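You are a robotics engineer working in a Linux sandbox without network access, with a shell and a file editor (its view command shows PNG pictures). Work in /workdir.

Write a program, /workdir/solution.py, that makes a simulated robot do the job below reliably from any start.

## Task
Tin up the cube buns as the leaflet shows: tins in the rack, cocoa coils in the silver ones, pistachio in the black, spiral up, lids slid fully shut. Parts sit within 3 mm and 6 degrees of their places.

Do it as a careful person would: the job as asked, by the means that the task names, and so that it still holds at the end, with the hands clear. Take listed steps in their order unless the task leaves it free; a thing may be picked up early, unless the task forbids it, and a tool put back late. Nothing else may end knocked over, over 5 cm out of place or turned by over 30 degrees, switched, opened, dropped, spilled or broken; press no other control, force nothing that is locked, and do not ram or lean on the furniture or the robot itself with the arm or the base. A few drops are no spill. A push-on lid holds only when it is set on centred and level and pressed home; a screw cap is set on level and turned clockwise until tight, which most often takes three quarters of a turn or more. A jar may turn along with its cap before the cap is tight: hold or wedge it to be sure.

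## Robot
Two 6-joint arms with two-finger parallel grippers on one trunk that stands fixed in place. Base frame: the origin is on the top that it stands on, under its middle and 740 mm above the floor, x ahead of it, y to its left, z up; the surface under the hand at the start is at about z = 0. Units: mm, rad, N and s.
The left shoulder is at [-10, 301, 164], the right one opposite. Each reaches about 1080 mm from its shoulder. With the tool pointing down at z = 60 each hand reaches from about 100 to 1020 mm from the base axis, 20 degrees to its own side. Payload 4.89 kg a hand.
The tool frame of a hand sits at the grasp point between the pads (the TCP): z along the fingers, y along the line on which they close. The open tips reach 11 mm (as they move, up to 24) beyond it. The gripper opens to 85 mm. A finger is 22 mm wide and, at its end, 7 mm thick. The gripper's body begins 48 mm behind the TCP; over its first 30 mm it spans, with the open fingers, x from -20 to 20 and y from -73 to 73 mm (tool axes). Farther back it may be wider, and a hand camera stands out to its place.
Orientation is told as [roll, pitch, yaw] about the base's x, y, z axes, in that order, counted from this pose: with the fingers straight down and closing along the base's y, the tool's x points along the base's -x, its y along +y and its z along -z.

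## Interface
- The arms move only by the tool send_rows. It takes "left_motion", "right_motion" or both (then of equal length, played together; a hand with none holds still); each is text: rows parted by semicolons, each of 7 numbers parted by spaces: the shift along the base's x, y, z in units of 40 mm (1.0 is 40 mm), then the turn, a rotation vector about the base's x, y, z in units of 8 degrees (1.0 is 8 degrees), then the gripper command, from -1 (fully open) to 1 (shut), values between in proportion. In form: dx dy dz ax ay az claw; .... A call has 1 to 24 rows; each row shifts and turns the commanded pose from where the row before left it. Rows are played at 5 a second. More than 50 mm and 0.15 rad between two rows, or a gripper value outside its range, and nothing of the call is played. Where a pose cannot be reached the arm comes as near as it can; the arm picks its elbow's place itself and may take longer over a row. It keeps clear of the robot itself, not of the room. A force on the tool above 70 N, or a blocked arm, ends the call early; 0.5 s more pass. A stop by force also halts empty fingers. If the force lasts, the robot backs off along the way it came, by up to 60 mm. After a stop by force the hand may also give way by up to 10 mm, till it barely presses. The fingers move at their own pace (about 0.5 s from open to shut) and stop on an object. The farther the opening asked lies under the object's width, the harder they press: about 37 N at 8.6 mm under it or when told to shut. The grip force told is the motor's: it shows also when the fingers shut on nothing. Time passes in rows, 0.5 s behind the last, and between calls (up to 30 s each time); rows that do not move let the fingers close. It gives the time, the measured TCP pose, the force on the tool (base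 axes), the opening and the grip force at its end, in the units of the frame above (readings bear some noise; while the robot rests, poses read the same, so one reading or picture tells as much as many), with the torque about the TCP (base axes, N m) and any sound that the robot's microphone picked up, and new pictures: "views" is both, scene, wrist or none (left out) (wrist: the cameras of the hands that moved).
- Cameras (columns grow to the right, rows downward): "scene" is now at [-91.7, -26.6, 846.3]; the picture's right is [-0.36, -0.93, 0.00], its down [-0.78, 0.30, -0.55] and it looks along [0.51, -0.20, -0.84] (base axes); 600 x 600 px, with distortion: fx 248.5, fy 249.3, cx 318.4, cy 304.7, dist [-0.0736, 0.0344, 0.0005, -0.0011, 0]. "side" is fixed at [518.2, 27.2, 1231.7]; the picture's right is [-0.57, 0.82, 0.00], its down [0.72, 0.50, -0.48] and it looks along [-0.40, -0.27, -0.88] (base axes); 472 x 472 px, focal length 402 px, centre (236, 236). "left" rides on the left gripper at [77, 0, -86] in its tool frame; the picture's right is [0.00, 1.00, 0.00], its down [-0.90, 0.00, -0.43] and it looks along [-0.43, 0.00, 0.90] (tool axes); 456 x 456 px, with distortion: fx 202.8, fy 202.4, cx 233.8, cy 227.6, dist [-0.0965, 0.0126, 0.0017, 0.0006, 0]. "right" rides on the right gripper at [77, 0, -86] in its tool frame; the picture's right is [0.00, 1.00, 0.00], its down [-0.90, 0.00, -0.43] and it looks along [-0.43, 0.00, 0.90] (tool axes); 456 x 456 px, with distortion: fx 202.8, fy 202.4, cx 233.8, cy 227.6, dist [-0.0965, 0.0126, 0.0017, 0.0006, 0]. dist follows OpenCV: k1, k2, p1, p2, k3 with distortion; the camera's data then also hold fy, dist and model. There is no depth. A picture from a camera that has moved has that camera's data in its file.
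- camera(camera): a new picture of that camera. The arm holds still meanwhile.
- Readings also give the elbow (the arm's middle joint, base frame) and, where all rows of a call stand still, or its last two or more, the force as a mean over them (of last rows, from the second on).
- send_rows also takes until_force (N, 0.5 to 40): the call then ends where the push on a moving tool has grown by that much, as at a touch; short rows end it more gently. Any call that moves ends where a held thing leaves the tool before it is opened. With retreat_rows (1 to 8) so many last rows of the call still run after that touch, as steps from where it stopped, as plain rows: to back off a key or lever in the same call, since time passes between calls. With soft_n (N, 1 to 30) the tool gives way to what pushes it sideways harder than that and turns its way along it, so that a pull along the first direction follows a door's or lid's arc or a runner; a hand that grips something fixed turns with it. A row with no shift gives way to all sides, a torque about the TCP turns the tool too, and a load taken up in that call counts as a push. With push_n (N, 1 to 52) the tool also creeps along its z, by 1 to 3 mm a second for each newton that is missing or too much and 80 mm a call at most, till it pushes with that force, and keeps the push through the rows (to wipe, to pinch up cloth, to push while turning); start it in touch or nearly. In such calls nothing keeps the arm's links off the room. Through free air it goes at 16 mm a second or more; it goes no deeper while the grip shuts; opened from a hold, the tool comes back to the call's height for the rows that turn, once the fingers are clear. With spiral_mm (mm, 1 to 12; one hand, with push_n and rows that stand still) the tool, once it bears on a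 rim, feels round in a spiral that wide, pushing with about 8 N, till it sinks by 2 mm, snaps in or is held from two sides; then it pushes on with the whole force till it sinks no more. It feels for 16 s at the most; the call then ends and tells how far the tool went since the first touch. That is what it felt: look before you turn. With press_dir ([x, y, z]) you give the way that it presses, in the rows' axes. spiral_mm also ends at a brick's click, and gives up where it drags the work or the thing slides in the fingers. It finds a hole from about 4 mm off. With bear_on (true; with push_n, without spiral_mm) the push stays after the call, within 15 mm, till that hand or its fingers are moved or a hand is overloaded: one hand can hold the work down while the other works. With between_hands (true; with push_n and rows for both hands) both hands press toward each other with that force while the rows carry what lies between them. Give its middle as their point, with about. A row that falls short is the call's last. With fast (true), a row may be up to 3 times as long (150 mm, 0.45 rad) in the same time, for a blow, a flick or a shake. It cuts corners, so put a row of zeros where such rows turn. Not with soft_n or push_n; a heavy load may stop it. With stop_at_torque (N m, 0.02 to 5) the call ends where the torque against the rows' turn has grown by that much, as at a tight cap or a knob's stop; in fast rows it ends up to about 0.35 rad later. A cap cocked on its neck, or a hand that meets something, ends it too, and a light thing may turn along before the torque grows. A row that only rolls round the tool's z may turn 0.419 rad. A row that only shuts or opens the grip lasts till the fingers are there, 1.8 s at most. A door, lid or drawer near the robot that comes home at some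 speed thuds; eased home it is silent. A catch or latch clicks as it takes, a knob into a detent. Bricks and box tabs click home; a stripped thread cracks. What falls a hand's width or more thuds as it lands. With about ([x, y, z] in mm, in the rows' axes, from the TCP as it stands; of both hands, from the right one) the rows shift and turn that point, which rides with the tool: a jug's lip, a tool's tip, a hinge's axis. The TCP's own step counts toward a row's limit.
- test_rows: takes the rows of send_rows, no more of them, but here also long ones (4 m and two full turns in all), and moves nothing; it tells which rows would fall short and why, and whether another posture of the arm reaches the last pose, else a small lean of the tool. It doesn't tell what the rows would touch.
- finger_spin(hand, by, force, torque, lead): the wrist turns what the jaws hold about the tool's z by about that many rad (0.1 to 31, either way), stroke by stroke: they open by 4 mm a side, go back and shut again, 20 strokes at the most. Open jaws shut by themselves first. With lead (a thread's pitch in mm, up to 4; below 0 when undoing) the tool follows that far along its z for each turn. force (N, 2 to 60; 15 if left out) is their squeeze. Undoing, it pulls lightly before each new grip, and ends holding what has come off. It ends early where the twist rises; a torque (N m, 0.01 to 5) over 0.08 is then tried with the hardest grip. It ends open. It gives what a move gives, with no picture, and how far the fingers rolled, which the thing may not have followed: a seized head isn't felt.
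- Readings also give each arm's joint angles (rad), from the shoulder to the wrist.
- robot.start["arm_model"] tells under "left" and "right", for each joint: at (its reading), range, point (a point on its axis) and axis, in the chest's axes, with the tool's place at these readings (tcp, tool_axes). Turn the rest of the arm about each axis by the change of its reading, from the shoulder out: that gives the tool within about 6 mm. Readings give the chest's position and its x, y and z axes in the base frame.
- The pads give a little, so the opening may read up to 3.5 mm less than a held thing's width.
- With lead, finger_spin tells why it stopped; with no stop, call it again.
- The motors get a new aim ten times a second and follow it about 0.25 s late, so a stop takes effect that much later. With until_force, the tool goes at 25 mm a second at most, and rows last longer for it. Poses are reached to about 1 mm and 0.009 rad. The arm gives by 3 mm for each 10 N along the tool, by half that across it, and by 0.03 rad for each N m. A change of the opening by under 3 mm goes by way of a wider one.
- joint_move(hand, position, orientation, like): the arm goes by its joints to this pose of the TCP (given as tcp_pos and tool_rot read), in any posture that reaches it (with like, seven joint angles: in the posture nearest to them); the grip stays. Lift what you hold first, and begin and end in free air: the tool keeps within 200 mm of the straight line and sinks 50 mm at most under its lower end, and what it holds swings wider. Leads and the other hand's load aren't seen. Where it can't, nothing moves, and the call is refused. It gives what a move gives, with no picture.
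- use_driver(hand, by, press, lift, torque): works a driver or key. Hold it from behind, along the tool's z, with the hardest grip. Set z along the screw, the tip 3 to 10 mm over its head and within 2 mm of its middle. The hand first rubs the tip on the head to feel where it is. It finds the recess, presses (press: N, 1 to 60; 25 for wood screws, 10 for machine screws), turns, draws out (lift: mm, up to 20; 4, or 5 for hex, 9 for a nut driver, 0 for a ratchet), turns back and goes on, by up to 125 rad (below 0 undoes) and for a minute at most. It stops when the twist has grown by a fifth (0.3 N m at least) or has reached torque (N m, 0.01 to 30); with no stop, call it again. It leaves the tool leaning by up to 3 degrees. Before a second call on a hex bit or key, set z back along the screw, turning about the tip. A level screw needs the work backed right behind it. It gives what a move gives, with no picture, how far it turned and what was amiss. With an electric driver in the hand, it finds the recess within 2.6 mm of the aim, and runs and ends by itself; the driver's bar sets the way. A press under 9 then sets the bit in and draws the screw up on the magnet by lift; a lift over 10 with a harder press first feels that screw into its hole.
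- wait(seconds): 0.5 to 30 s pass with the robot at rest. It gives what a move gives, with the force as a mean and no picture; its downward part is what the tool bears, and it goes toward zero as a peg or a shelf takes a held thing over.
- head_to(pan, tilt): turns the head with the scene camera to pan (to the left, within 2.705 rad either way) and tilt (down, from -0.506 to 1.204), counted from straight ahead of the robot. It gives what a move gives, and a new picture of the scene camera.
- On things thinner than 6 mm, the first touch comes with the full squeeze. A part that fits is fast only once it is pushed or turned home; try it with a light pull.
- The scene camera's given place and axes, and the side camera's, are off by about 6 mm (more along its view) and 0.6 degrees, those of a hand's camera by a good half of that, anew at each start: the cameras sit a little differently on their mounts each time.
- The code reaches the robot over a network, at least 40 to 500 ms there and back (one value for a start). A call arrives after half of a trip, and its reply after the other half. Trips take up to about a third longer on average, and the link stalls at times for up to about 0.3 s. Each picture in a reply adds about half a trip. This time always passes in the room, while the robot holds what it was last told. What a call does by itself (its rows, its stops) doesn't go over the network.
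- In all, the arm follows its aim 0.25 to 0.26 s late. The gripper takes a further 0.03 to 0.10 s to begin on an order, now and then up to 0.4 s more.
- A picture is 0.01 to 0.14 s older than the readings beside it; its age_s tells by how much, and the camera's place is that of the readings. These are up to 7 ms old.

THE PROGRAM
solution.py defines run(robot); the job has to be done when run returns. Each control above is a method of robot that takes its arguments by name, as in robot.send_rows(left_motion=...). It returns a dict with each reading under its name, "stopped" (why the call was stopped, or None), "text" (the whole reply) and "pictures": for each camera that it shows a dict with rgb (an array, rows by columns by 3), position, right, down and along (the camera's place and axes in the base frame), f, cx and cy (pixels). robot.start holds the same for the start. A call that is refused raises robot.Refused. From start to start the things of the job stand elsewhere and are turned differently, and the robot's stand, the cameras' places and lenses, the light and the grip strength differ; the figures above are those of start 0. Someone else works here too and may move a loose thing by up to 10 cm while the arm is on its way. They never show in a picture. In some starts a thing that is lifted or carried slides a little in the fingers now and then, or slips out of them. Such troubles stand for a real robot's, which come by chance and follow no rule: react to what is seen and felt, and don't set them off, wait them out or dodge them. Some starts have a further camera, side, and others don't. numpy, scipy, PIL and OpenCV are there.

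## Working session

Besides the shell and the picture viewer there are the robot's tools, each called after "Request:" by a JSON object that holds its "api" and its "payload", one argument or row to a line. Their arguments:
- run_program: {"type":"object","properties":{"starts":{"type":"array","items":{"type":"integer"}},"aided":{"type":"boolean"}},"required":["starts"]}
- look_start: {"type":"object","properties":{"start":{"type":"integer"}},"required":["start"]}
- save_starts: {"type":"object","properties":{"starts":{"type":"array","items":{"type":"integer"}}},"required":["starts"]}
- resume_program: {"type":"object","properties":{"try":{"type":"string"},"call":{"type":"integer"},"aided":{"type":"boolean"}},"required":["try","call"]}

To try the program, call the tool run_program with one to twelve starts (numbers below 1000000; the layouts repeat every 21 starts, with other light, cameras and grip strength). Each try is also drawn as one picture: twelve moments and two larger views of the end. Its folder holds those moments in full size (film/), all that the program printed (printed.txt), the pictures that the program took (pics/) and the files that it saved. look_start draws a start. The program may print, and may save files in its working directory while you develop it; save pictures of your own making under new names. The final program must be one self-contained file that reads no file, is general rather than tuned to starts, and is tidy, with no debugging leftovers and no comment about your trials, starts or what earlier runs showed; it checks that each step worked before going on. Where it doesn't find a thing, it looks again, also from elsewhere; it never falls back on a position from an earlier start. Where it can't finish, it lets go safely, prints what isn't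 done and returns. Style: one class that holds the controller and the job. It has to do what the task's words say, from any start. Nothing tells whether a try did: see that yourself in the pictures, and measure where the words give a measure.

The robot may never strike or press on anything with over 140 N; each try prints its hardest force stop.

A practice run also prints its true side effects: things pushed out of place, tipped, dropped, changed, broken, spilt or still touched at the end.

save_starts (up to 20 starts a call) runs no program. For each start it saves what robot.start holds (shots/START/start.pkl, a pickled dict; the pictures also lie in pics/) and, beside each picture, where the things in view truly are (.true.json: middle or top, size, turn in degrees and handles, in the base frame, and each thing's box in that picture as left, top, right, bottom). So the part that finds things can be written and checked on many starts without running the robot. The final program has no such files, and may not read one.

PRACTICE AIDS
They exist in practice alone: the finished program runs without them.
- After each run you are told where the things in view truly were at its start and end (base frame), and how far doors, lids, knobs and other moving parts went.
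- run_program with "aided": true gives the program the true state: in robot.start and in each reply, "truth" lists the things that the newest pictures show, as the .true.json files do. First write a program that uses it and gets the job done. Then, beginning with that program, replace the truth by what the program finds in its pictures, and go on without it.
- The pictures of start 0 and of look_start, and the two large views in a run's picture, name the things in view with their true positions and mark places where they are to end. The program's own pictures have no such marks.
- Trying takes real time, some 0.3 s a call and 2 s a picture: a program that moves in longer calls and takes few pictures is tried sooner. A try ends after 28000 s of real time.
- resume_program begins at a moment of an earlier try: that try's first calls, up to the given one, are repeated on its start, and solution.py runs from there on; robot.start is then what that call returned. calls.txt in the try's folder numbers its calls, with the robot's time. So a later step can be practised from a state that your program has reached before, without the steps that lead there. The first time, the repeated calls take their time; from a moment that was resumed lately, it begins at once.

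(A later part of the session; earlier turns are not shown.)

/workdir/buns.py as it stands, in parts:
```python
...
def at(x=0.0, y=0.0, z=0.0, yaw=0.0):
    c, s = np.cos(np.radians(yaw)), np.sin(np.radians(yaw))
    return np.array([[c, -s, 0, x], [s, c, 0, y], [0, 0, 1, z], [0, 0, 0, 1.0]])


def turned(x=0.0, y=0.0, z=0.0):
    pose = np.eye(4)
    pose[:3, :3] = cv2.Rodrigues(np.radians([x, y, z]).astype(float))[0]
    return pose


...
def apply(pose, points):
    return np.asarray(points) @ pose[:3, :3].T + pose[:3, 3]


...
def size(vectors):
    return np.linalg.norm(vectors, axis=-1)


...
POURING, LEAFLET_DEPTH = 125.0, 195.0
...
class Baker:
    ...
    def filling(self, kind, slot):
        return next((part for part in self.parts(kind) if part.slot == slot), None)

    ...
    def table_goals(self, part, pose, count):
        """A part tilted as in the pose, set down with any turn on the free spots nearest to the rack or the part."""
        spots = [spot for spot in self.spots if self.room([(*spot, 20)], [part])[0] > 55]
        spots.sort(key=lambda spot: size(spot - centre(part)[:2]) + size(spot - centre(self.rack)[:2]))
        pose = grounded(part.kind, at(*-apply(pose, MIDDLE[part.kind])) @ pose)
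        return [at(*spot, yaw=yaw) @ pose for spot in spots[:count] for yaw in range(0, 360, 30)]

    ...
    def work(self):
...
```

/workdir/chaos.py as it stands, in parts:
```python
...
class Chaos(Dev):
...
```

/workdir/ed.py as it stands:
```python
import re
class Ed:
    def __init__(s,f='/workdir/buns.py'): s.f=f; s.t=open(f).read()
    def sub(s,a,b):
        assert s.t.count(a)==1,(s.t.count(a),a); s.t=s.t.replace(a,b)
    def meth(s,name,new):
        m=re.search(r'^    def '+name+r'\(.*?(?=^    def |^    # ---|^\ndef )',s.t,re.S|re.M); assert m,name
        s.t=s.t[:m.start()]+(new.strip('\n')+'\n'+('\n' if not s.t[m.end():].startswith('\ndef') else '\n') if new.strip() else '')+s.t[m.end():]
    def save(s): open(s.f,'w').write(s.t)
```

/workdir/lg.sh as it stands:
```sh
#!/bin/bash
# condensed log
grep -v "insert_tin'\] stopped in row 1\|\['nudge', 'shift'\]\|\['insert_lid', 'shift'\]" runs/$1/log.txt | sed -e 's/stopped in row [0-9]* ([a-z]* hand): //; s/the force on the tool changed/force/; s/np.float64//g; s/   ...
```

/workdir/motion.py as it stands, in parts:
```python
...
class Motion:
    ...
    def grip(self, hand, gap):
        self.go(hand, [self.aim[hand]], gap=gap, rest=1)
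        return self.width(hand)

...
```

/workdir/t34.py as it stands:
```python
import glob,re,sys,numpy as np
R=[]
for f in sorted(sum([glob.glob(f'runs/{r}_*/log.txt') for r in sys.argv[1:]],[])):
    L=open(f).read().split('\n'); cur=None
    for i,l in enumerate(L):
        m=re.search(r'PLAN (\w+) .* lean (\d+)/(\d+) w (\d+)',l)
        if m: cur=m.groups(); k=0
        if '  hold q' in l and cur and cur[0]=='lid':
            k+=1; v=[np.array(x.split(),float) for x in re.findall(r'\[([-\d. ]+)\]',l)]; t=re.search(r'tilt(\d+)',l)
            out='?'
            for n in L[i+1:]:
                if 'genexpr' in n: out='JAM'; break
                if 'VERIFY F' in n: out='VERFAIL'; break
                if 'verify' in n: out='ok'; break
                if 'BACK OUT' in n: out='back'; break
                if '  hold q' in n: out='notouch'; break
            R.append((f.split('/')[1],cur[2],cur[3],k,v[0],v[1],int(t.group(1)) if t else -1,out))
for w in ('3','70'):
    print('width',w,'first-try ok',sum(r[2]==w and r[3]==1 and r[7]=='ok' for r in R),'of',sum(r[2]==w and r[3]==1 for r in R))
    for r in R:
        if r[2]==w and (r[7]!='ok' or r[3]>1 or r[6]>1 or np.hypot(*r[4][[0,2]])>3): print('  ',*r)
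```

```bash
cd /workdir; ./lg.sh 026_start117 220 | sed -n '1,4p;/^4[4-9][0-9]/p;/^5[0-3]/p'; python t34.py 023 025 026 | cut -c1-120
```

```text
108 #28 discover tin ['(486.7,121.8,0.0 y8 t0) s1 q0.95 l-2.3 ', '(180.8,219.7,0.0 y120 t0) s0 q0.91 l0.3 ', '(376.7,121.3,0.0 y96 t0) s1 q0.89 l-1.8 ', '(242.2,117.4,0.0 y14 t0) s0 q0.89 l-0.2 '] 
108 #28 discover coil ['(392.2,-338.0,8.1 y-0 t0) s0 q1.09 l-0.8 ', '(374.7,-159.2,8.4 y-0 t0) s0 q1.04 l-0.6 ', '(425.9,24.6,0.0 y0 t0) s1 q0.86 l-0.1 ', '(261.0,-446.9,0.0 y0 t0) s1 q0.82 l-0.1 '] 
108 #28 discover lid ['(136.5,-257.7,0.0 y8 t0) sNone q0.90 l0.8 ', '(90.2,-154.4,0.0 y127 t0) sNone q0.89 l0.7 ', '(31.0,-260.4,-4.9 y1 t0) sNone q0.88 l0.2 ', '(253.1,-554.8,0.0 y12 t0) sNone q0.87 l0.5 '] 
108 #28 EXPLORED sharp {'left': (0.6512516805754255), 'right': (0.6450499001061853)} mount [array([-0.8, 1. , 6.6, -0.3, -0.1, 0.2]), array([-0.7, -2.2, -5.8, -0.3, -0. , -0.2])] safe_x 440 spots 15 leaflets ['(526.6,671
451 #85 hold q0.92 [ 0. -0.2 -0.4] [-0. 0. -0.] w 69.5 rack q0.69 [ 0. -0.] ERR[-0.1 0.3 1.3] tilt1 tin ERR[-0.4 -0.7 0. ] tilt0
468 #87 verify lid True q0.88 [ 0.3 1.4 51. ] [ 0. 0. -0.3] rack q0.68 [-0.2 0.6] ERR[-0.7 -0.3 -0.3] tilt0
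537 #87 NO PLAN lid
537 #87 SEEK lid [ 248.8 -137.8 12. ]
width 3 first-try ok 106 of 128
   023_start63 15 3 1 [-0.4 -0.3 -3.5] [ 0.  -4.4  0.1] 0 JAM
   023_start63 15 3 2 [-1.  -0.6 -4.1] [ 0.  -5.   0.3] 5 notouch
   023_start63 15 3 3 [-5.8 -0.6  8.5] [ 0.  -3.   0.3] 5 back
   023_start63 30 3 1 [-4.8  0.  -1. ] [-0.1 -7.7  0.1] 10 JAM
   023_start63 30 3 2 [-5.   0.7 -0.3] [ -0.1 -10.5   0.1] 3 ok
   023_start64 0 3 1 [0.4 0.4 4.3] [-0.   0.2  0. ] 0 ok
   023_start64 30 3 1 [1.1 0.3 2.7] [-0.   0.1  0. ] 3 JAM
   023_start64 30 3 2 [0.9 0.1 2. ] [-0.1  0.   0. ] 3 JAM
   023_start64 30 3 3 [-1.8 -0.1  5. ] [-0.  0. -0.] 0 JAM
   023_start66 15 3 1 [-1.3  0.   4.5] [ 0.  -0.1  0.1] 1 ok
   023_start67 0 3 1 [-0.7  0.9  5.1] [-0.  -0.2  0.1] 0 ok
   023_start67 0 3 1 [2.2 1.  7.1] [-0.1 -0.2  0.1] 2 JAM
   023_start67 0 3 2 [2.8 0.4 5.3] [-0.  -0.2  0.1] 2 JAM
   023_start67 0 3 3 [2.7 0.1 5.5] [-0.  -0.2  0. ] 2 JAM
   023_start68 30 3 1 [-1.8  0.   4.4] [-0.  -0.1 -0.1] 1 JAM
   023_start68 30 3 2 [-2.   0.5  4.2] [ 0.  -0.1 -0.1] 2 JAM
   023_start68 30 3 3 [-1.8 -0.1  3.8] [ 0.  -0.2 -0.1] 1 JAM
   023_start68 0 3 1 [1.4 0.6 2.2] [ 0.2 -0.  -0. ] 0 JAM
   023_start68 0 3 2 [1.6 0.4 1.2] [ 0.1  0.  -0. ] 1 JAM
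   023_start68 0 3 3 [1.5 0.4 1.4] [ 0.1  0.  -0.1] 1 ok
   023_start69 30 3 1 [ 2.2  0.1 -0.3] [0.  0.1 0.1] 0 JAM
   023_start69 30 3 2 [-0.2 -0.  -1.9] [0.1 0.1 0. ] 0 ok
   023_start73 15 3 1 [-0.4  0.  -1.1] [ 0. -0.  0.] 0 JAM
   023_start73 15 3 2 [-1.   0.  -0.5] [ 0.1 -0.   0. ] 0 ok
   025_start101 15 3 1 [ 1.   0.6 -0.9] [ 0.   0.1 -0. ] 0 VERFAIL
   025_start101 0 3 1 [-2.2  0.   1.4] [ 0.1  0.1 -0.1] 0 JAM
   025_start101 0 3 2 [-2.   0.3  1.1] [ 0.   0.  -0.1] 0 ok
   025_start102 0 3 1 [-1.6  0.2  6.3] [-0.1 -0.1  0. ] 1 JAM
   025_start102 0 3 2 [-1.5  0.2  5.7] [-0.1  0.   0. ] 0 JAM
   025_start102 0 3 1 [-0.  -0.  -1.9] [0. 0. 0.] 0 JAM
   025_start102 0 3 2 [-0.2 -0.  -2.1] [-0.1  0.   0. ] 0 ok
   025_start103 0 3 1 [-0.5  0.5  9. ] [-0.  -0.1  0.1] 1 back
   025_start103 15 3 1 [-0.8  0.5  4.3] [ 0.  -0.1  0. ] 1 ok
   025_start105 30 3 1 [ 2.9  0.9 -3.8] [-0.2  9.4  0.1] 21 notouch
   025_start105 30 3 2 [5.  0.8 1.3] [-0.1  9.2  0. ] 0 ok
   025_start111 0 3 1 [ 0.1  0.4 10.5] [ 0.1  0.  -0. ] 1 back
   025_start111 0 3 1 [0.5 0.8 4.1] [0.  0.1 0.1] 0 ok
   026_start113 15 3 1 [-2.6 -0.1 -0.3] [0.1 0.  0. ] 0 JAM
   026_start113 15 3 2 [-2.7  0.1 -0.6] [ 0.1 -0.   0.1] 0 ok
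   026_start114 0 3 1 [ 0.7  0.7 -0.6] [-0.  -0.   0.1] 0 JAM
   026_start114 0 3 2 [ 0.9  0.4 -0.6] [ 0.  -0.1 -0.1] 0 ok
   026_start120 15 3 1 [-1.5  0.4 -0.3] [-0.  -3.2 -0.1] 0 JAM
   026_start120 15 3 2 [-1.5  0.4 -0.7] [-0.  -3.4 -0.1] 3 JAM
   026_start120 30 3 1 [-1.7  0.8  4.7] [-0.1 -0.1 -0.1] 2 JAM
   026_start120 30 3 2 [-1.5  0.5  4. ] [-0.1 -0.1 -0.1] 2 JAM
   026_start120 30 3 1 [-1.5  0.4  0.3] [-0.1 -0.1  0. ] 0 JAM
   026_start120 30 3 2 [-1.3  0.2 -0.3] [-0.1 -0.1 -0. ] 0 ok
   026_start121 30 3 1 [-1.7  0.5  2.5] [-0.1 -0.1  0. ] 1 JAM
   026_start121 30 3 2 [-1.5  0.3  2.4] [-0. -0. -0.] 1 ok
   026_start126 45 3 1 [-3.6 -0.4 -0.4] [-0.  -5.3  0. ] 6 ok
   026_start134 15 3 1 [-1.1 -0.  -1.1] [-0.1 -3.2 -0.2] 0 JAM
   026_start134 15 3 2 [-0.9  0.  -1. ] [-0.1  0.1 -0.1] 3 ok
width 70 first-try ok 18 of 25
   023_start65 15 70 1 [ 0.2  0.7 -1.5] [0.  0.1 0. ] 0 VERFAIL
   023_start65 45 70 1 [-6.8  0.5  8.6] [0.1 0.1 0. ] 56 back
   025_start101 45 70 1 [ 0.3 -0.2  0.4] [ 0.1  0.  -0. ] 0 notouch
   025_start101 45 70 2 [1.6 0.  0.7] [ 0.1 12.3 -0.2] 13 JAM
   025_start101 30 70 1 [-1.  -0.2  0.3] [0.1 0.1 0. ] 0 JAM
   025_start101 30 70 2 [ 0.2 -0.2 -0. ] [ 0.  12.8  0. ] 13 ok
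   025_start107 45 70 1 [2.2 0.2 3.6] [-0.  10.  -0.1] 53 back
   025_start109 30 70 1 [1.3 0.8 0.4] [-0.  -0.  -0.2] 0 JAM
   025_start109 30 70 2 [1.4 1.  0.2] [-0.   0.  -0.2] 1 ok
   026_start113 30 70 1 [-0.5  0.5 -0.5] [ 0.1 -0.1  0. ] 1 JAM
   026_start113 30 70 2 [-0.8  0.8 -0.4] [0.1 0.  0.1] 1 ok
```

```bash
cd /workdir; cat > e8.py <<'E'
from ed import Ed
e=Ed()
e.sub("* int(abs(level[2, 3]) < 4)","* int(level[2, 3] < 4)")
e.meth('pouring_plans','''
    def pouring_plans(self, slot):
        """Ways to take a tin from its pocket and tip it out low over a bare spot, so that a rolling coil stays within reach."""
        def stray(goal):
            end = apply(goal, (0, 0, 400))[:2]
            return size(end - np.clip(end, (170, -400), (450, 400))) / 3

        tin = self.filling("tin", slot)
        grips = [grip for grip in self.grips(tin) if grip.width == 56]
        goals = [(at(z=z) @ goal, None, 0, 2 * z + stray(goal)) for sign, z in product((1, -1), (5, 20, 40))
                 for goal in self.table_goals(tin, turned(y=sign * POURING), 12)]
        plans = self.plans(tin, grips, goals, {})
        for plan in plans:
            plan.slot = slot
        return plans
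''')
e.save()
E
python e8.py; python -c "import dev"; cat > solution.py <<'E'
import sys; sys.path.insert(0,'/workdir')
from chaos import Chaos
def run(robot):
    Chaos.MODE=['near','near','path']; Chaos.PROB=0.5; Chaos.PER=1
    Chaos(robot).work()
E
```

```text
(no output)
```

Request:
{"api": "run_program", "payload": {
  "starts": [88,85,91,95,140,141,142,143],
  "aided": true
}}

```text
start 88: the program ran to its end; ended at 1129 s after 745 calls; force stops 0; side effects: none; picture: runs/027_start88/film.png
truly, at the start (base frame, mm): tin rack middle [252.0, -50.0, 15.0], turned -90.0 degrees; cube tin middle [261.0, 196.0, 28.0], turned -82.0 degrees; cocoa dough coil middle [349.0, -166.0, 22.0], turned -68.0 degrees; sliding lid middle [70.0, -152.0, 13.0], turned 158.0 degrees; cube tin middle [170.0, 313.0, 28.0], turned -105.0 degrees; pistachio dough coil middle [426.0, 65.0, 22.0], turned -15.0 degrees; sliding lid middle [235.0, -362.0, 13.0], turned -45.0 degrees; cube tin middle [306.0, 324.0, 28.0], turned 3.0 degrees; cocoa dough coil middle [167.0, 222.0, 14.0], turned -76.0 degrees; sliding lid middle [386.0, -530.0, 13.0], turned 5.0 degrees; cube tin middle [427.0, 231.0, 28.0], turned -78.0 degrees; pistachio dough coil middle [116.0, -22.0, 14.0], turned -113.0 degrees; sliding lid middle [386.0, -270.0, 13.0], turned 161.0 degrees; leaflet middle [620.0, -140.0, 133.0], turned -89.0 degrees; pastry board middle [389.0, -37.0, 4.0], turned -94.0 degrees
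truly, at the end (base frame, mm): tin rack middle [256.0, -50.0, 15.0], turned -91.0 degrees; cube tin middle [265.0, -94.0, 31.0], turned -91.0 degrees; cocoa dough coil middle [267.0, 82.0, 21.0], turned -8.0 degrees; sliding lid middle [264.0, -182.0, 67.0], turned -91.0 degrees; cube tin middle [263.0, -182.0, 31.0], turned -91.0 degrees; pistachio dough coil middle [266.0, -5.0, 21.0], turned 13.0 degrees; sliding lid middle [266.0, -94.0, 67.0], turned -91.0 degrees; cube tin middle [268.0, 83.0, 31.0], turned 89.0 degrees; cocoa dough coil middle [265.0, -95.0, 21.0], turned -69.0 degrees; sliding lid middle [267.0, -6.0, 67.0], turned -91.0 degrees; cube tin middle [266.0, -6.0, 31.0], turned -91.0 degrees; pistachio dough coil middle [264.0, -182.0, 21.0], turned -13.0 degrees; sliding lid middle [269.0, 83.0, 67.0], turned -91.0 degrees; pastry board middle [389.0, -37.0, 4.0], turned -94.0 degrees; leaflet middle [620.0, -140.0, 133.0], turned -89.0 degrees
Trouble with a tin: the held thing left the tool
Trouble with a coil: the held thing left the tool
Trouble with a coil: the fingers did not close on the part
Trouble with a lid: the held thing left the tool
Trouble with a lid: the lid does not slide on
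Trouble with a lid: the part has slipped
All four buns are tinned up.

start 85: the program ran to its end; ended at 1828 s after 1159 calls; force stops 0; side effects: none; picture: runs/027_start85/film.png
truly, at the start (base frame, mm): tin rack middle [252.0, 50.0, 15.0], turned -90.0 degrees; cube tin middle [131.0, 154.0, 28.0], turned 92.0 degrees; cocoa dough coil middle [375.0, -58.0, 22.0], turned 90.0 degrees; sliding lid middle [128.0, -60.0, 13.0], turned 123.0 degrees; cube tin middle [286.0, 429.0, 28.0], turned 168.0 degrees; pistachio dough coil middle [461.0, -14.0, 14.0], turned 81.0 degrees; sliding lid middle [272.0, -328.0, 13.0], turned -64.0 degrees; cube tin middle [394.0, 263.0, 28.0], turned 161.0 degrees; cocoa dough coil middle [431.0, 119.0, 18.0], turned -77.0 degrees; sliding lid middle [141.0, -235.0, 13.0], turned 45.0 degrees; cube tin middle [425.0, 360.0, 28.0], turned -31.0 degrees; pistachio dough coil middle [394.0, 10.0, 22.0], turned 7.0 degrees; sliding lid middle [473.0, -284.0, 13.0], turned -113.0 degrees; pastry board middle [375.0, -23.0, 4.0], turned -90.0 degrees; leaflet middle [614.0, 49.0, 133.0], turned -93.0 degrees
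truly, at the end (base frame, mm): tin rack middle [253.0, 51.0, 15.0], turned -90.0 degrees; cube tin middle [263.0, 8.0, 31.0], turned 90.0 degrees; cocoa dough coil middle [263.0, 9.0, 21.0], turned 113.0 degrees; sliding lid middle [264.0, -82.0, 67.0], turned -90.0 degrees; cube tin middle [263.0, -81.0, 31.0], turned -90.0 degrees; pistachio dough coil middle [263.0, 96.0, 21.0], turned 136.0 degrees; sliding lid middle [263.0, 97.0, 67.0], turned -91.0 degrees; cube tin middle [262.0, 184.0, 31.0], turned -90.0 degrees; sliding lid middle [212.0, -5.0, 35.0], turned -84.0 degrees; cube tin middle [262.0, 96.0, 31.0], turned 90.0 degrees; pistachio dough coil middle [263.0, -81.0, 21.0], turned 8.0 degrees; sliding lid middle [263.0, 185.0, 67.0], turned -90.0 degrees; pastry board middle [375.0, -23.0, 4.0], turned -90.0 degrees
Trouble with a tin: the held thing left the tool
Trouble with a coil: the held thing left the tool
Trouble with a lid: the fingers did not close on the part
Trouble with a lid: the held thing left the tool
Trouble with a lid: the fingers did not close on the part
Trouble with a lid: the fingers did not close on the part
Trouble with a lid: the fingers did not close on the part
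Trouble with a lid: the fingers did not close on the part
Trouble with a lid: the fingers did not close on the part
Not in place: lid 3

start 91: the program ran to its end; ended at 901 s after 663 calls; force stops 0; side effects: none; picture: runs/027_start91/film.png
truly, at the start (base frame, mm): tin rack middle [252.0, 50.0, 15.0], turned -90.0 degrees; cube tin middle [92.0, 287.0, 28.0], turned 50.0 degrees; cocoa dough coil middle [438.0, -148.0, 14.0], turned -147.0 degrees; sliding lid middle [129.0, -200.0, 13.0], turned 140.0 degrees; cube tin middle [361.0, 410.0, 28.0], turned -42.0 degrees; pistachio dough coil middle [444.0, 106.0, 14.0], turned -28.0 degrees; sliding lid middle [172.0, -335.0, 13.0], turned -160.0 degrees; cube tin middle [190.0, 396.0, 28.0], turned -30.0 degrees; cocoa dough coil middle [344.0, -51.0, 22.0], turned 37.0 degrees; sliding lid middle [468.0, -392.0, 13.0], turned -122.0 degrees; cube tin middle [448.0, 282.0, 28.0], turned 176.0 degrees; pistachio dough coil middle [143.0, -83.0, 14.0], turned -130.0 degrees; sliding lid middle [289.0, -232.0, 13.0], turned 131.0 degrees; leaflet middle [610.0, 63.0, 133.0], turned -86.0 degrees; pastry board middle [376.0, 50.0, 4.0], turned -90.0 degrees
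truly, at the end (base frame, mm): tin rack middle [253.0, 50.0, 15.0], turned -90.0 degrees; cube tin middle [262.0, 5.0, 31.0], turned 90.0 degrees; cocoa dough coil middle [261.0, 6.0, 21.0], turned -142.0 degrees; sliding lid middle [263.0, 5.0, 67.0], turned -90.0 degrees; cube tin middle [262.0, -81.0, 31.0], turned -91.0 degrees; pistachio dough coil middle [263.0, 94.0, 21.0], turned 5.0 degrees; sliding lid middle [263.0, -81.0, 67.0], turned -91.0 degrees; cube tin middle [262.0, 182.0, 31.0], turned -90.0 degrees; cocoa dough coil middle [262.0, 181.0, 21.0], turned 91.0 degrees; sliding lid middle [263.0, 94.0, 67.0], turned -90.0 degrees; cube tin middle [262.0, 93.0, 31.0], turned -90.0 degrees; pistachio dough coil middle [262.0, -83.0, 21.0], turned -157.0 degrees; sliding lid middle [263.0, 182.0, 67.0], turned -90.0 degrees; pastry board middle [370.0, 51.0, 4.0], turned -88.0 degrees; leaflet middle [610.0, 63.0, 133.0], turned -86.0 degrees
Trouble with a coil: the held thing left the tool
Trouble with a lid: the held thing left the tool
All four buns are tinned up.

start 95: the program ran to its end; ended at 1401 s after 837 calls; force stops 0; side effects: none; picture: runs/027_start95/film.png
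truly, at the start (base frame, mm): tin rack middle [255.0, 50.0, 15.0], turned -89.0 degrees; cube tin middle [72.0, 287.0, 28.0], turned -112.0 degrees; cocoa dough coil middle [349.0, -304.0, 14.0], turned 97.0 degrees; sliding lid middle [186.0, -359.0, 13.0], turned 125.0 degrees; cube tin middle [184.0, 477.0, 28.0], turned 125.0 degrees; pistachio dough coil middle [422.0, 106.0, 22.0], turned -42.0 degrees; cube tin middle [330.0, 332.0, 28.0], turned -27.0 degrees; cocoa dough coil middle [108.0, 38.0, 14.0], turned 104.0 degrees; sliding lid middle [59.0, -204.0, 13.0], turned 22.0 degrees; cube tin middle [139.0, 165.0, 28.0], turned -26.0 degrees; pistachio dough coil middle [438.0, -150.0, 14.0], turned 74.0 degrees; sliding lid middle [254.0, -210.0, 13.0], turned -101.0 degrees; leaflet middle [610.0, 6.0, 133.0], turned -86.0 degrees; pastry board middle [398.0, 62.0, 4.0], turned -96.0 degrees
truly, at the end (base frame, mm): tin rack middle [256.0, 50.0, 15.0], turned -89.0 degrees; cube tin middle [266.0, 7.0, 31.0], turned -89.0 degrees; cocoa dough coil middle [267.0, 7.0, 21.0], turned -154.0 degrees; sliding lid middle [186.0, -359.0, 13.0], turned 125.0 degrees; cube tin middle [265.0, 95.0, 31.0], turned 91.0 degrees; pistachio dough coil middle [267.0, -83.0, 21.0], turned -14.0 degrees; sliding lid middle [266.0, 95.0, 67.0], turned -89.0 degrees; cube tin middle [253.0, 187.0, 51.0], turned 122.0 degrees; cocoa dough coil middle [108.0, 38.0, 14.0], turned 104.0 degrees; sliding lid middle [268.0, -82.0, 67.0], turned -90.0 degrees; cube tin middle [267.0, -82.0, 31.0], turned -90.0 degrees; pistachio dough coil middle [265.0, 95.0, 21.0], turned 104.0 degrees; sliding lid middle [267.0, 7.0, 67.0], turned -89.0 degrees; pastry board middle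 [398.0, 62.0, 4.0], turned -96.0 degrees; leaflet middle [610.0, 6.0, 133.0], turned -86.0 degrees
Trouble with a tin: the held thing left the tool
Trouble with a coil: the held thing left the tool
Trouble with a lid: the held thing left the tool
Not in place: tin 1, coil 1, lid 1

start 140: the program ran to its end; ended at 1430 s after 938 calls; force stops 0; side effects: none; picture: runs/027_start140/film.png
truly, at the start (base frame, mm): tin rack middle [212.0, -91.0, 15.0], turned -90.0 degrees; cube tin middle [40.0, 99.0, 28.0], turned -160.0 degrees; cocoa dough coil middle [163.0, 199.0, 14.0], turned 150.0 degrees; sliding lid middle [334.0, -329.0, 13.0], turned 112.0 degrees; cube tin middle [66.0, 273.0, 28.0], turned -125.0 degrees; pistachio dough coil middle [-1.0, -245.0, 14.0], turned -125.0 degrees; sliding lid middle [215.0, -390.0, 13.0], turned -91.0 degrees; cube tin middle [369.0, 268.0, 28.0], turned -153.0 degrees; cocoa dough coil middle [306.0, 34.0, 22.0], turned -23.0 degrees; sliding lid middle [97.0, -189.0, 13.0], turned 154.0 degrees; cube tin middle [94.0, -75.0, 28.0], turned 84.0 degrees; pistachio dough coil middle [400.0, -94.0, 14.0], turned -16.0 degrees; sliding lid middle [325.0, -510.0, 13.0], turned -98.0 degrees; leaflet middle [542.0, -159.0, 133.0], turned -90.0 degrees; pastry board middle [326.0, -100.0, 4.0], turned -90.0 degrees
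truly, at the end (base frame, mm): tin rack middle [212.0, -91.0, 15.0], turned -90.0 degrees; cube tin middle [221.0, -134.0, 31.0], turned -90.0 degrees; cocoa dough coil middle [221.0, -135.0, 21.0], turned -36.0 degrees; sliding lid middle [151.0, -53.0, 33.0], turned -107.0 degrees; cube tin middle [221.0, -223.0, 31.0], turned 90.0 degrees; pistachio dough coil middle [220.0, -224.0, 21.0], turned -154.0 degrees; sliding lid middle [222.0, -223.0, 67.0], turned -90.0 degrees; cube tin middle [222.0, 42.0, 31.0], turned -90.0 degrees; sliding lid middle [223.0, 43.0, 67.0], turned -90.0 degrees; cube tin middle [222.0, -48.0, 31.0], turned 89.0 degrees; pistachio dough coil middle [222.0, -47.0, 21.0], turned 46.0 degrees; sliding lid middle [222.0, -133.0, 67.0], turned -90.0 degrees; pastry board middle [326.0, -100.0, 4.0], turned -90.0 degrees
Trouble with a tin: the held thing left the tool
Trouble with a coil: the held thing left the tool
Trouble with a lid: the held thing left the tool
Trouble with a lid: the lid does not slide on
Trouble with a lid: stopped in row 2 (right hand): the force on the tool changed by as much as was asked; the commanded pose now lies on the row's line, as far along as the tool got
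Not in place: lid 2

start 141: the program ran to its end; ended at 3271 s after 2325 calls; force stops 0; side effects: none; picture: runs/027_start141/film.png
truly, at the start (base frame, mm): tin rack middle [252.0, 50.0, 15.0], turned -90.0 degrees; cube tin middle [60.0, 270.0, 28.0], turned 169.0 degrees; cocoa dough coil middle [349.0, -79.0, 22.0], turned -9.0 degrees; sliding lid middle [226.0, -195.0, 13.0], turned -12.0 degrees; cube tin middle [205.0, 361.0, 28.0], turned 50.0 degrees; pistachio dough coil middle [445.0, 0.0, 18.0], turned -152.0 degrees; sliding lid middle [224.0, -312.0, 13.0], turned 6.0 degrees; cube tin middle [358.0, 407.0, 28.0], turned -3.0 degrees; cocoa dough coil middle [414.0, 201.0, 19.0], turned 162.0 degrees; sliding lid middle [369.0, -293.0, 13.0], turned 116.0 degrees; cube tin middle [426.0, 294.0, 28.0], turned -37.0 degrees; pistachio dough coil middle [329.0, 279.0, 14.0], turned -146.0 degrees; sliding lid middle [421.0, -170.0, 13.0], turned -24.0 degrees; leaflet middle [609.0, 40.0, 133.0], turned -95.0 degrees; pastry board middle [393.0, 43.0, 4.0], turned -97.0 degrees
truly, at the end (base frame, mm): tin rack middle [257.0, 52.0, 15.0], turned -89.0 degrees; cube tin middle [267.0, 9.0, 31.0], turned 91.0 degrees; cocoa dough coil middle [268.0, 7.0, 21.0], turned 49.0 degrees; sliding lid middle [267.0, 95.0, 67.0], turned -89.0 degrees; cube tin middle [270.0, -79.0, 31.0], turned 91.0 degrees; pistachio dough coil middle [270.0, -79.0, 21.0], turned -87.0 degrees; sliding lid middle [183.0, -119.0, 14.0], turned 116.0 degrees; cube tin middle [263.0, 185.0, 31.0], turned 91.0 degrees; cocoa dough coil middle [263.0, 184.0, 21.0], turned 147.0 degrees; sliding lid middle [265.0, 185.0, 67.0], turned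 -89.0 degrees; cube tin middle [266.0, 96.0, 31.0], turned -89.0 degrees; pistachio dough coil middle [266.0, 94.0, 21.0], turned -121.0 degrees; sliding lid middle [211.0, -22.0, 35.0], turned -89.0 degrees; pastry board middle [393.0, 43.0, 4.0], turned -97.0 degrees; leaflet middle [609.0, 40.0, 133.0], turned -95.0 degrees
ool got
Trouble with a lid: stopped in row 3 (right hand): the force on the tool changed by as much as was asked; the commanded pose now lies on the row's line, as far along as the tool got
Trouble with a lid: the lid does not slide on
Trouble with a lid: the lid does not slide on
Trouble with a lid: the lid does not slide on
Trouble with a lid: the lid does not slide on
Trouble with a lid: stopped in row 3 (left hand): the force on the tool changed by as much as was asked; the commanded pose now lies on the row's line, as far along as the tool got
Trouble with a lid: the lid does not slide on
Trouble with a lid: stopped in row 3 (left hand): the force on the tool changed by as much as was asked; the commanded pose now lies on the row's line, as far along as the tool got
Trouble with a lid: the held thing left the tool
Trouble with a lid: stopped in row 3 (left hand): the force on the tool changed by as much as was asked; the commanded pose now lies on the row's line, as far along as the tool got
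Trouble with a lid: the held thing left the tool
Trouble with a lid: the lid does not slide on
Trouble with a lid: stopped in row 3 (left hand): the force on the tool changed by as much as was asked; the commanded pose now lies on the row's line, as far along as the tool got
Trouble with a lid: stopped in row 3 (left hand): the force on the tool changed by as much as was asked; the commanded pose now lies on the row's line, as far along as the tool got
Trouble with a lid: stopped in row 3 (right hand): the force on the tool changed by as much as was asked; the commanded pose now lies on the row's line, as far along as the tool got
Trouble with a lid: stopped in row 3 (right hand): the force on the tool changed by as much as was asked; the commanded pose now lies on the row's line, as far along as the tool got
Trouble with a lid: stopped in row 3 (right hand): the force on the tool changed by as much as was asked; the commanded pose now lies on the row's line, as far along as the tool got
Trouble with a lid: the lid does not slide on
Trouble with a lid: the lid does not slide on
Trouble with a lid: the lid does not slide on
Trouble with a lid: the lid does not slide on
Trouble with a lid: the lid does not slide on
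Trouble with a lid: the lid does not slide on
Trouble with a lid: stopped in row 3 (right hand): the force on the tool changed by as much as was asked; the commanded pose now lies on the row's line, as far along as the tool got
Not in place: lid 3, lid 4

start 142: the program ran to its end; ended at 3061 s after 1856 calls; force stops 0; side effects: none; picture: runs/027_start142/film.png
truly, at the start (base frame, mm): tin rack middle [266.0, 43.0, 15.0], turned -88.0 degrees; cube tin middle [224.0, 304.0, 28.0], turned 147.0 degrees; cocoa dough coil middle [475.0, -36.0, 14.0], turned 21.0 degrees; sliding lid middle [212.0, -286.0, 13.0], turned 29.0 degrees; cube tin middle [452.0, 278.0, 28.0], turned 140.0 degrees; pistachio dough coil middle [440.0, -225.0, 14.0], turned -10.0 degrees; sliding lid middle [306.0, -412.0, 13.0], turned -101.0 degrees; cube tin middle [230.0, 420.0, 28.0], turned -166.0 degrees; cocoa dough coil middle [131.0, -18.0, 14.0], turned 158.0 degrees; sliding lid middle [529.0, -203.0, 13.0], turned 107.0 degrees; cube tin middle [361.0, 304.0, 28.0], turned -93.0 degrees; pistachio dough coil middle [131.0, 116.0, 14.0], turned -78.0 degrees; sliding lid middle [353.0, -244.0, 13.0], turned -105.0 degrees; leaflet middle [631.0, 92.0, 133.0], turned -90.0 degrees; pastry board middle [376.0, 50.0, 4.0], turned -90.0 degrees; brownie pack middle [146.0, -685.0, 9.0], turned -4.0 degrees
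truly, at the end (base frame, mm): tin rack middle [266.0, 43.0, 15.0], turned -89.0 degrees; cube tin middle [273.0, 176.0, 31.0], turned 91.0 degrees; cocoa dough coil middle [272.0, 176.0, 21.0], turned 46.0 degrees; sliding lid middle [281.0, -88.0, 67.0], turned -89.0 degrees; cube tin middle [275.0, 87.0, 31.0], turned 91.0 degrees; pistachio dough coil middle [274.0, 86.0, 21.0], turned 49.0 degrees; sliding lid middle [209.0, -2.0, 33.0], turned -95.0 degrees; cube tin middle [277.0, 0.0, 31.0], turned 91.0 degrees; cocoa dough coil middle [277.0, -2.0, 21.0], turned 75.0 degrees; sliding lid middle [276.0, 86.0, 67.0], turned -89.0 degrees; cube tin middle [280.0, -88.0, 31.0], turned -89.0 degrees; pistachio dough coil middle [281.0, -87.0, 21.0], turned -64.0 degrees; sliding lid middle [274.0, 177.0, 67.0], turned -89.0 degrees; pastry board middle [376.0, 50.0, 4.0], turned -90.0 degrees
Trouble with a tin: the held thing left the tool
Trouble with a lid: the held thing left the tool
Trouble with a lid: the fingers did not close on the part
Not in place: lid 3

start 143: the program ran to its end; ended at 1116 s after 822 calls; force stops 0; side effects: none; picture: runs/027_start143/film.png
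truly, at the start (base frame, mm): tin rack middle [268.0, 22.0, 15.0], turned -90.0 degrees; cube tin middle [121.0, 286.0, 28.0], turned -129.0 degrees; cocoa dough coil middle [138.0, 139.0, 14.0], turned 106.0 degrees; sliding lid middle [82.0, -281.0, 13.0], turned 170.0 degrees; cube tin middle [309.0, 431.0, 28.0], turned -91.0 degrees; pistachio dough coil middle [424.0, -92.0, 22.0], turned -80.0 degrees; sliding lid middle [498.0, -367.0, 13.0], turned -107.0 degrees; cube tin middle [264.0, 336.0, 28.0], turned -44.0 degrees; cocoa dough coil middle [455.0, 187.0, 22.0], turned -127.0 degrees; sliding lid middle [389.0, -340.0, 13.0], turned -66.0 degrees; cube tin middle [514.0, 295.0, 28.0], turned -153.0 degrees; pistachio dough coil middle [468.0, 102.0, 18.0], turned -50.0 degrees; sliding lid middle [239.0, -237.0, 13.0], turned -19.0 degrees; leaflet middle [616.0, -43.0, 133.0], turned -90.0 degrees; pastry board middle [406.0, 46.0, 4.0], turned -96.0 degrees; brownie pack middle [146.0, -685.0, 9.0], turned -4.0 degrees
truly, at the end (base frame, mm): tin rack middle [268.0, 22.0, 15.0], turned -90.0 degrees; cube tin middle [278.0, -22.0, 31.0], turned -90.0 degrees; cocoa dough coil middle [277.0, 154.0, 21.0], turned 106.0 degrees; sliding lid middle [279.0, 154.0, 67.0], turned -90.0 degrees; cube tin middle [278.0, -110.0, 31.0], turned -90.0 degrees; pistachio dough coil middle [279.0, -109.0, 21.0], turned 21.0 degrees; sliding lid middle [279.0, -110.0, 67.0], turned -90.0 degrees; cube tin middle [278.0, 154.0, 31.0], turned -90.0 degrees; cocoa dough coil middle [278.0, -23.0, 21.0], turned -132.0 degrees; sliding lid middle [172.0, -110.0, 5.0], turned -90.0 degrees; cube tin middle [277.0, 67.0, 31.0], turned -90.0 degrees; pistachio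 dough coil middle [277.0, 68.0, 21.0], turned 2.0 degrees; sliding lid middle [279.0, -22.0, 67.0], turned -90.0 degrees; pastry board middle [406.0, 45.0, 4.0], turned -96.0 degrees; leaflet middle [616.0, -43.0, 133.0], turned -90.0 degrees
Trouble with a tin: the held thing left the tool
Trouble with a coil: the held thing left the tool
Trouble with a lid: the held thing left the tool
Not in place: lid 2
```

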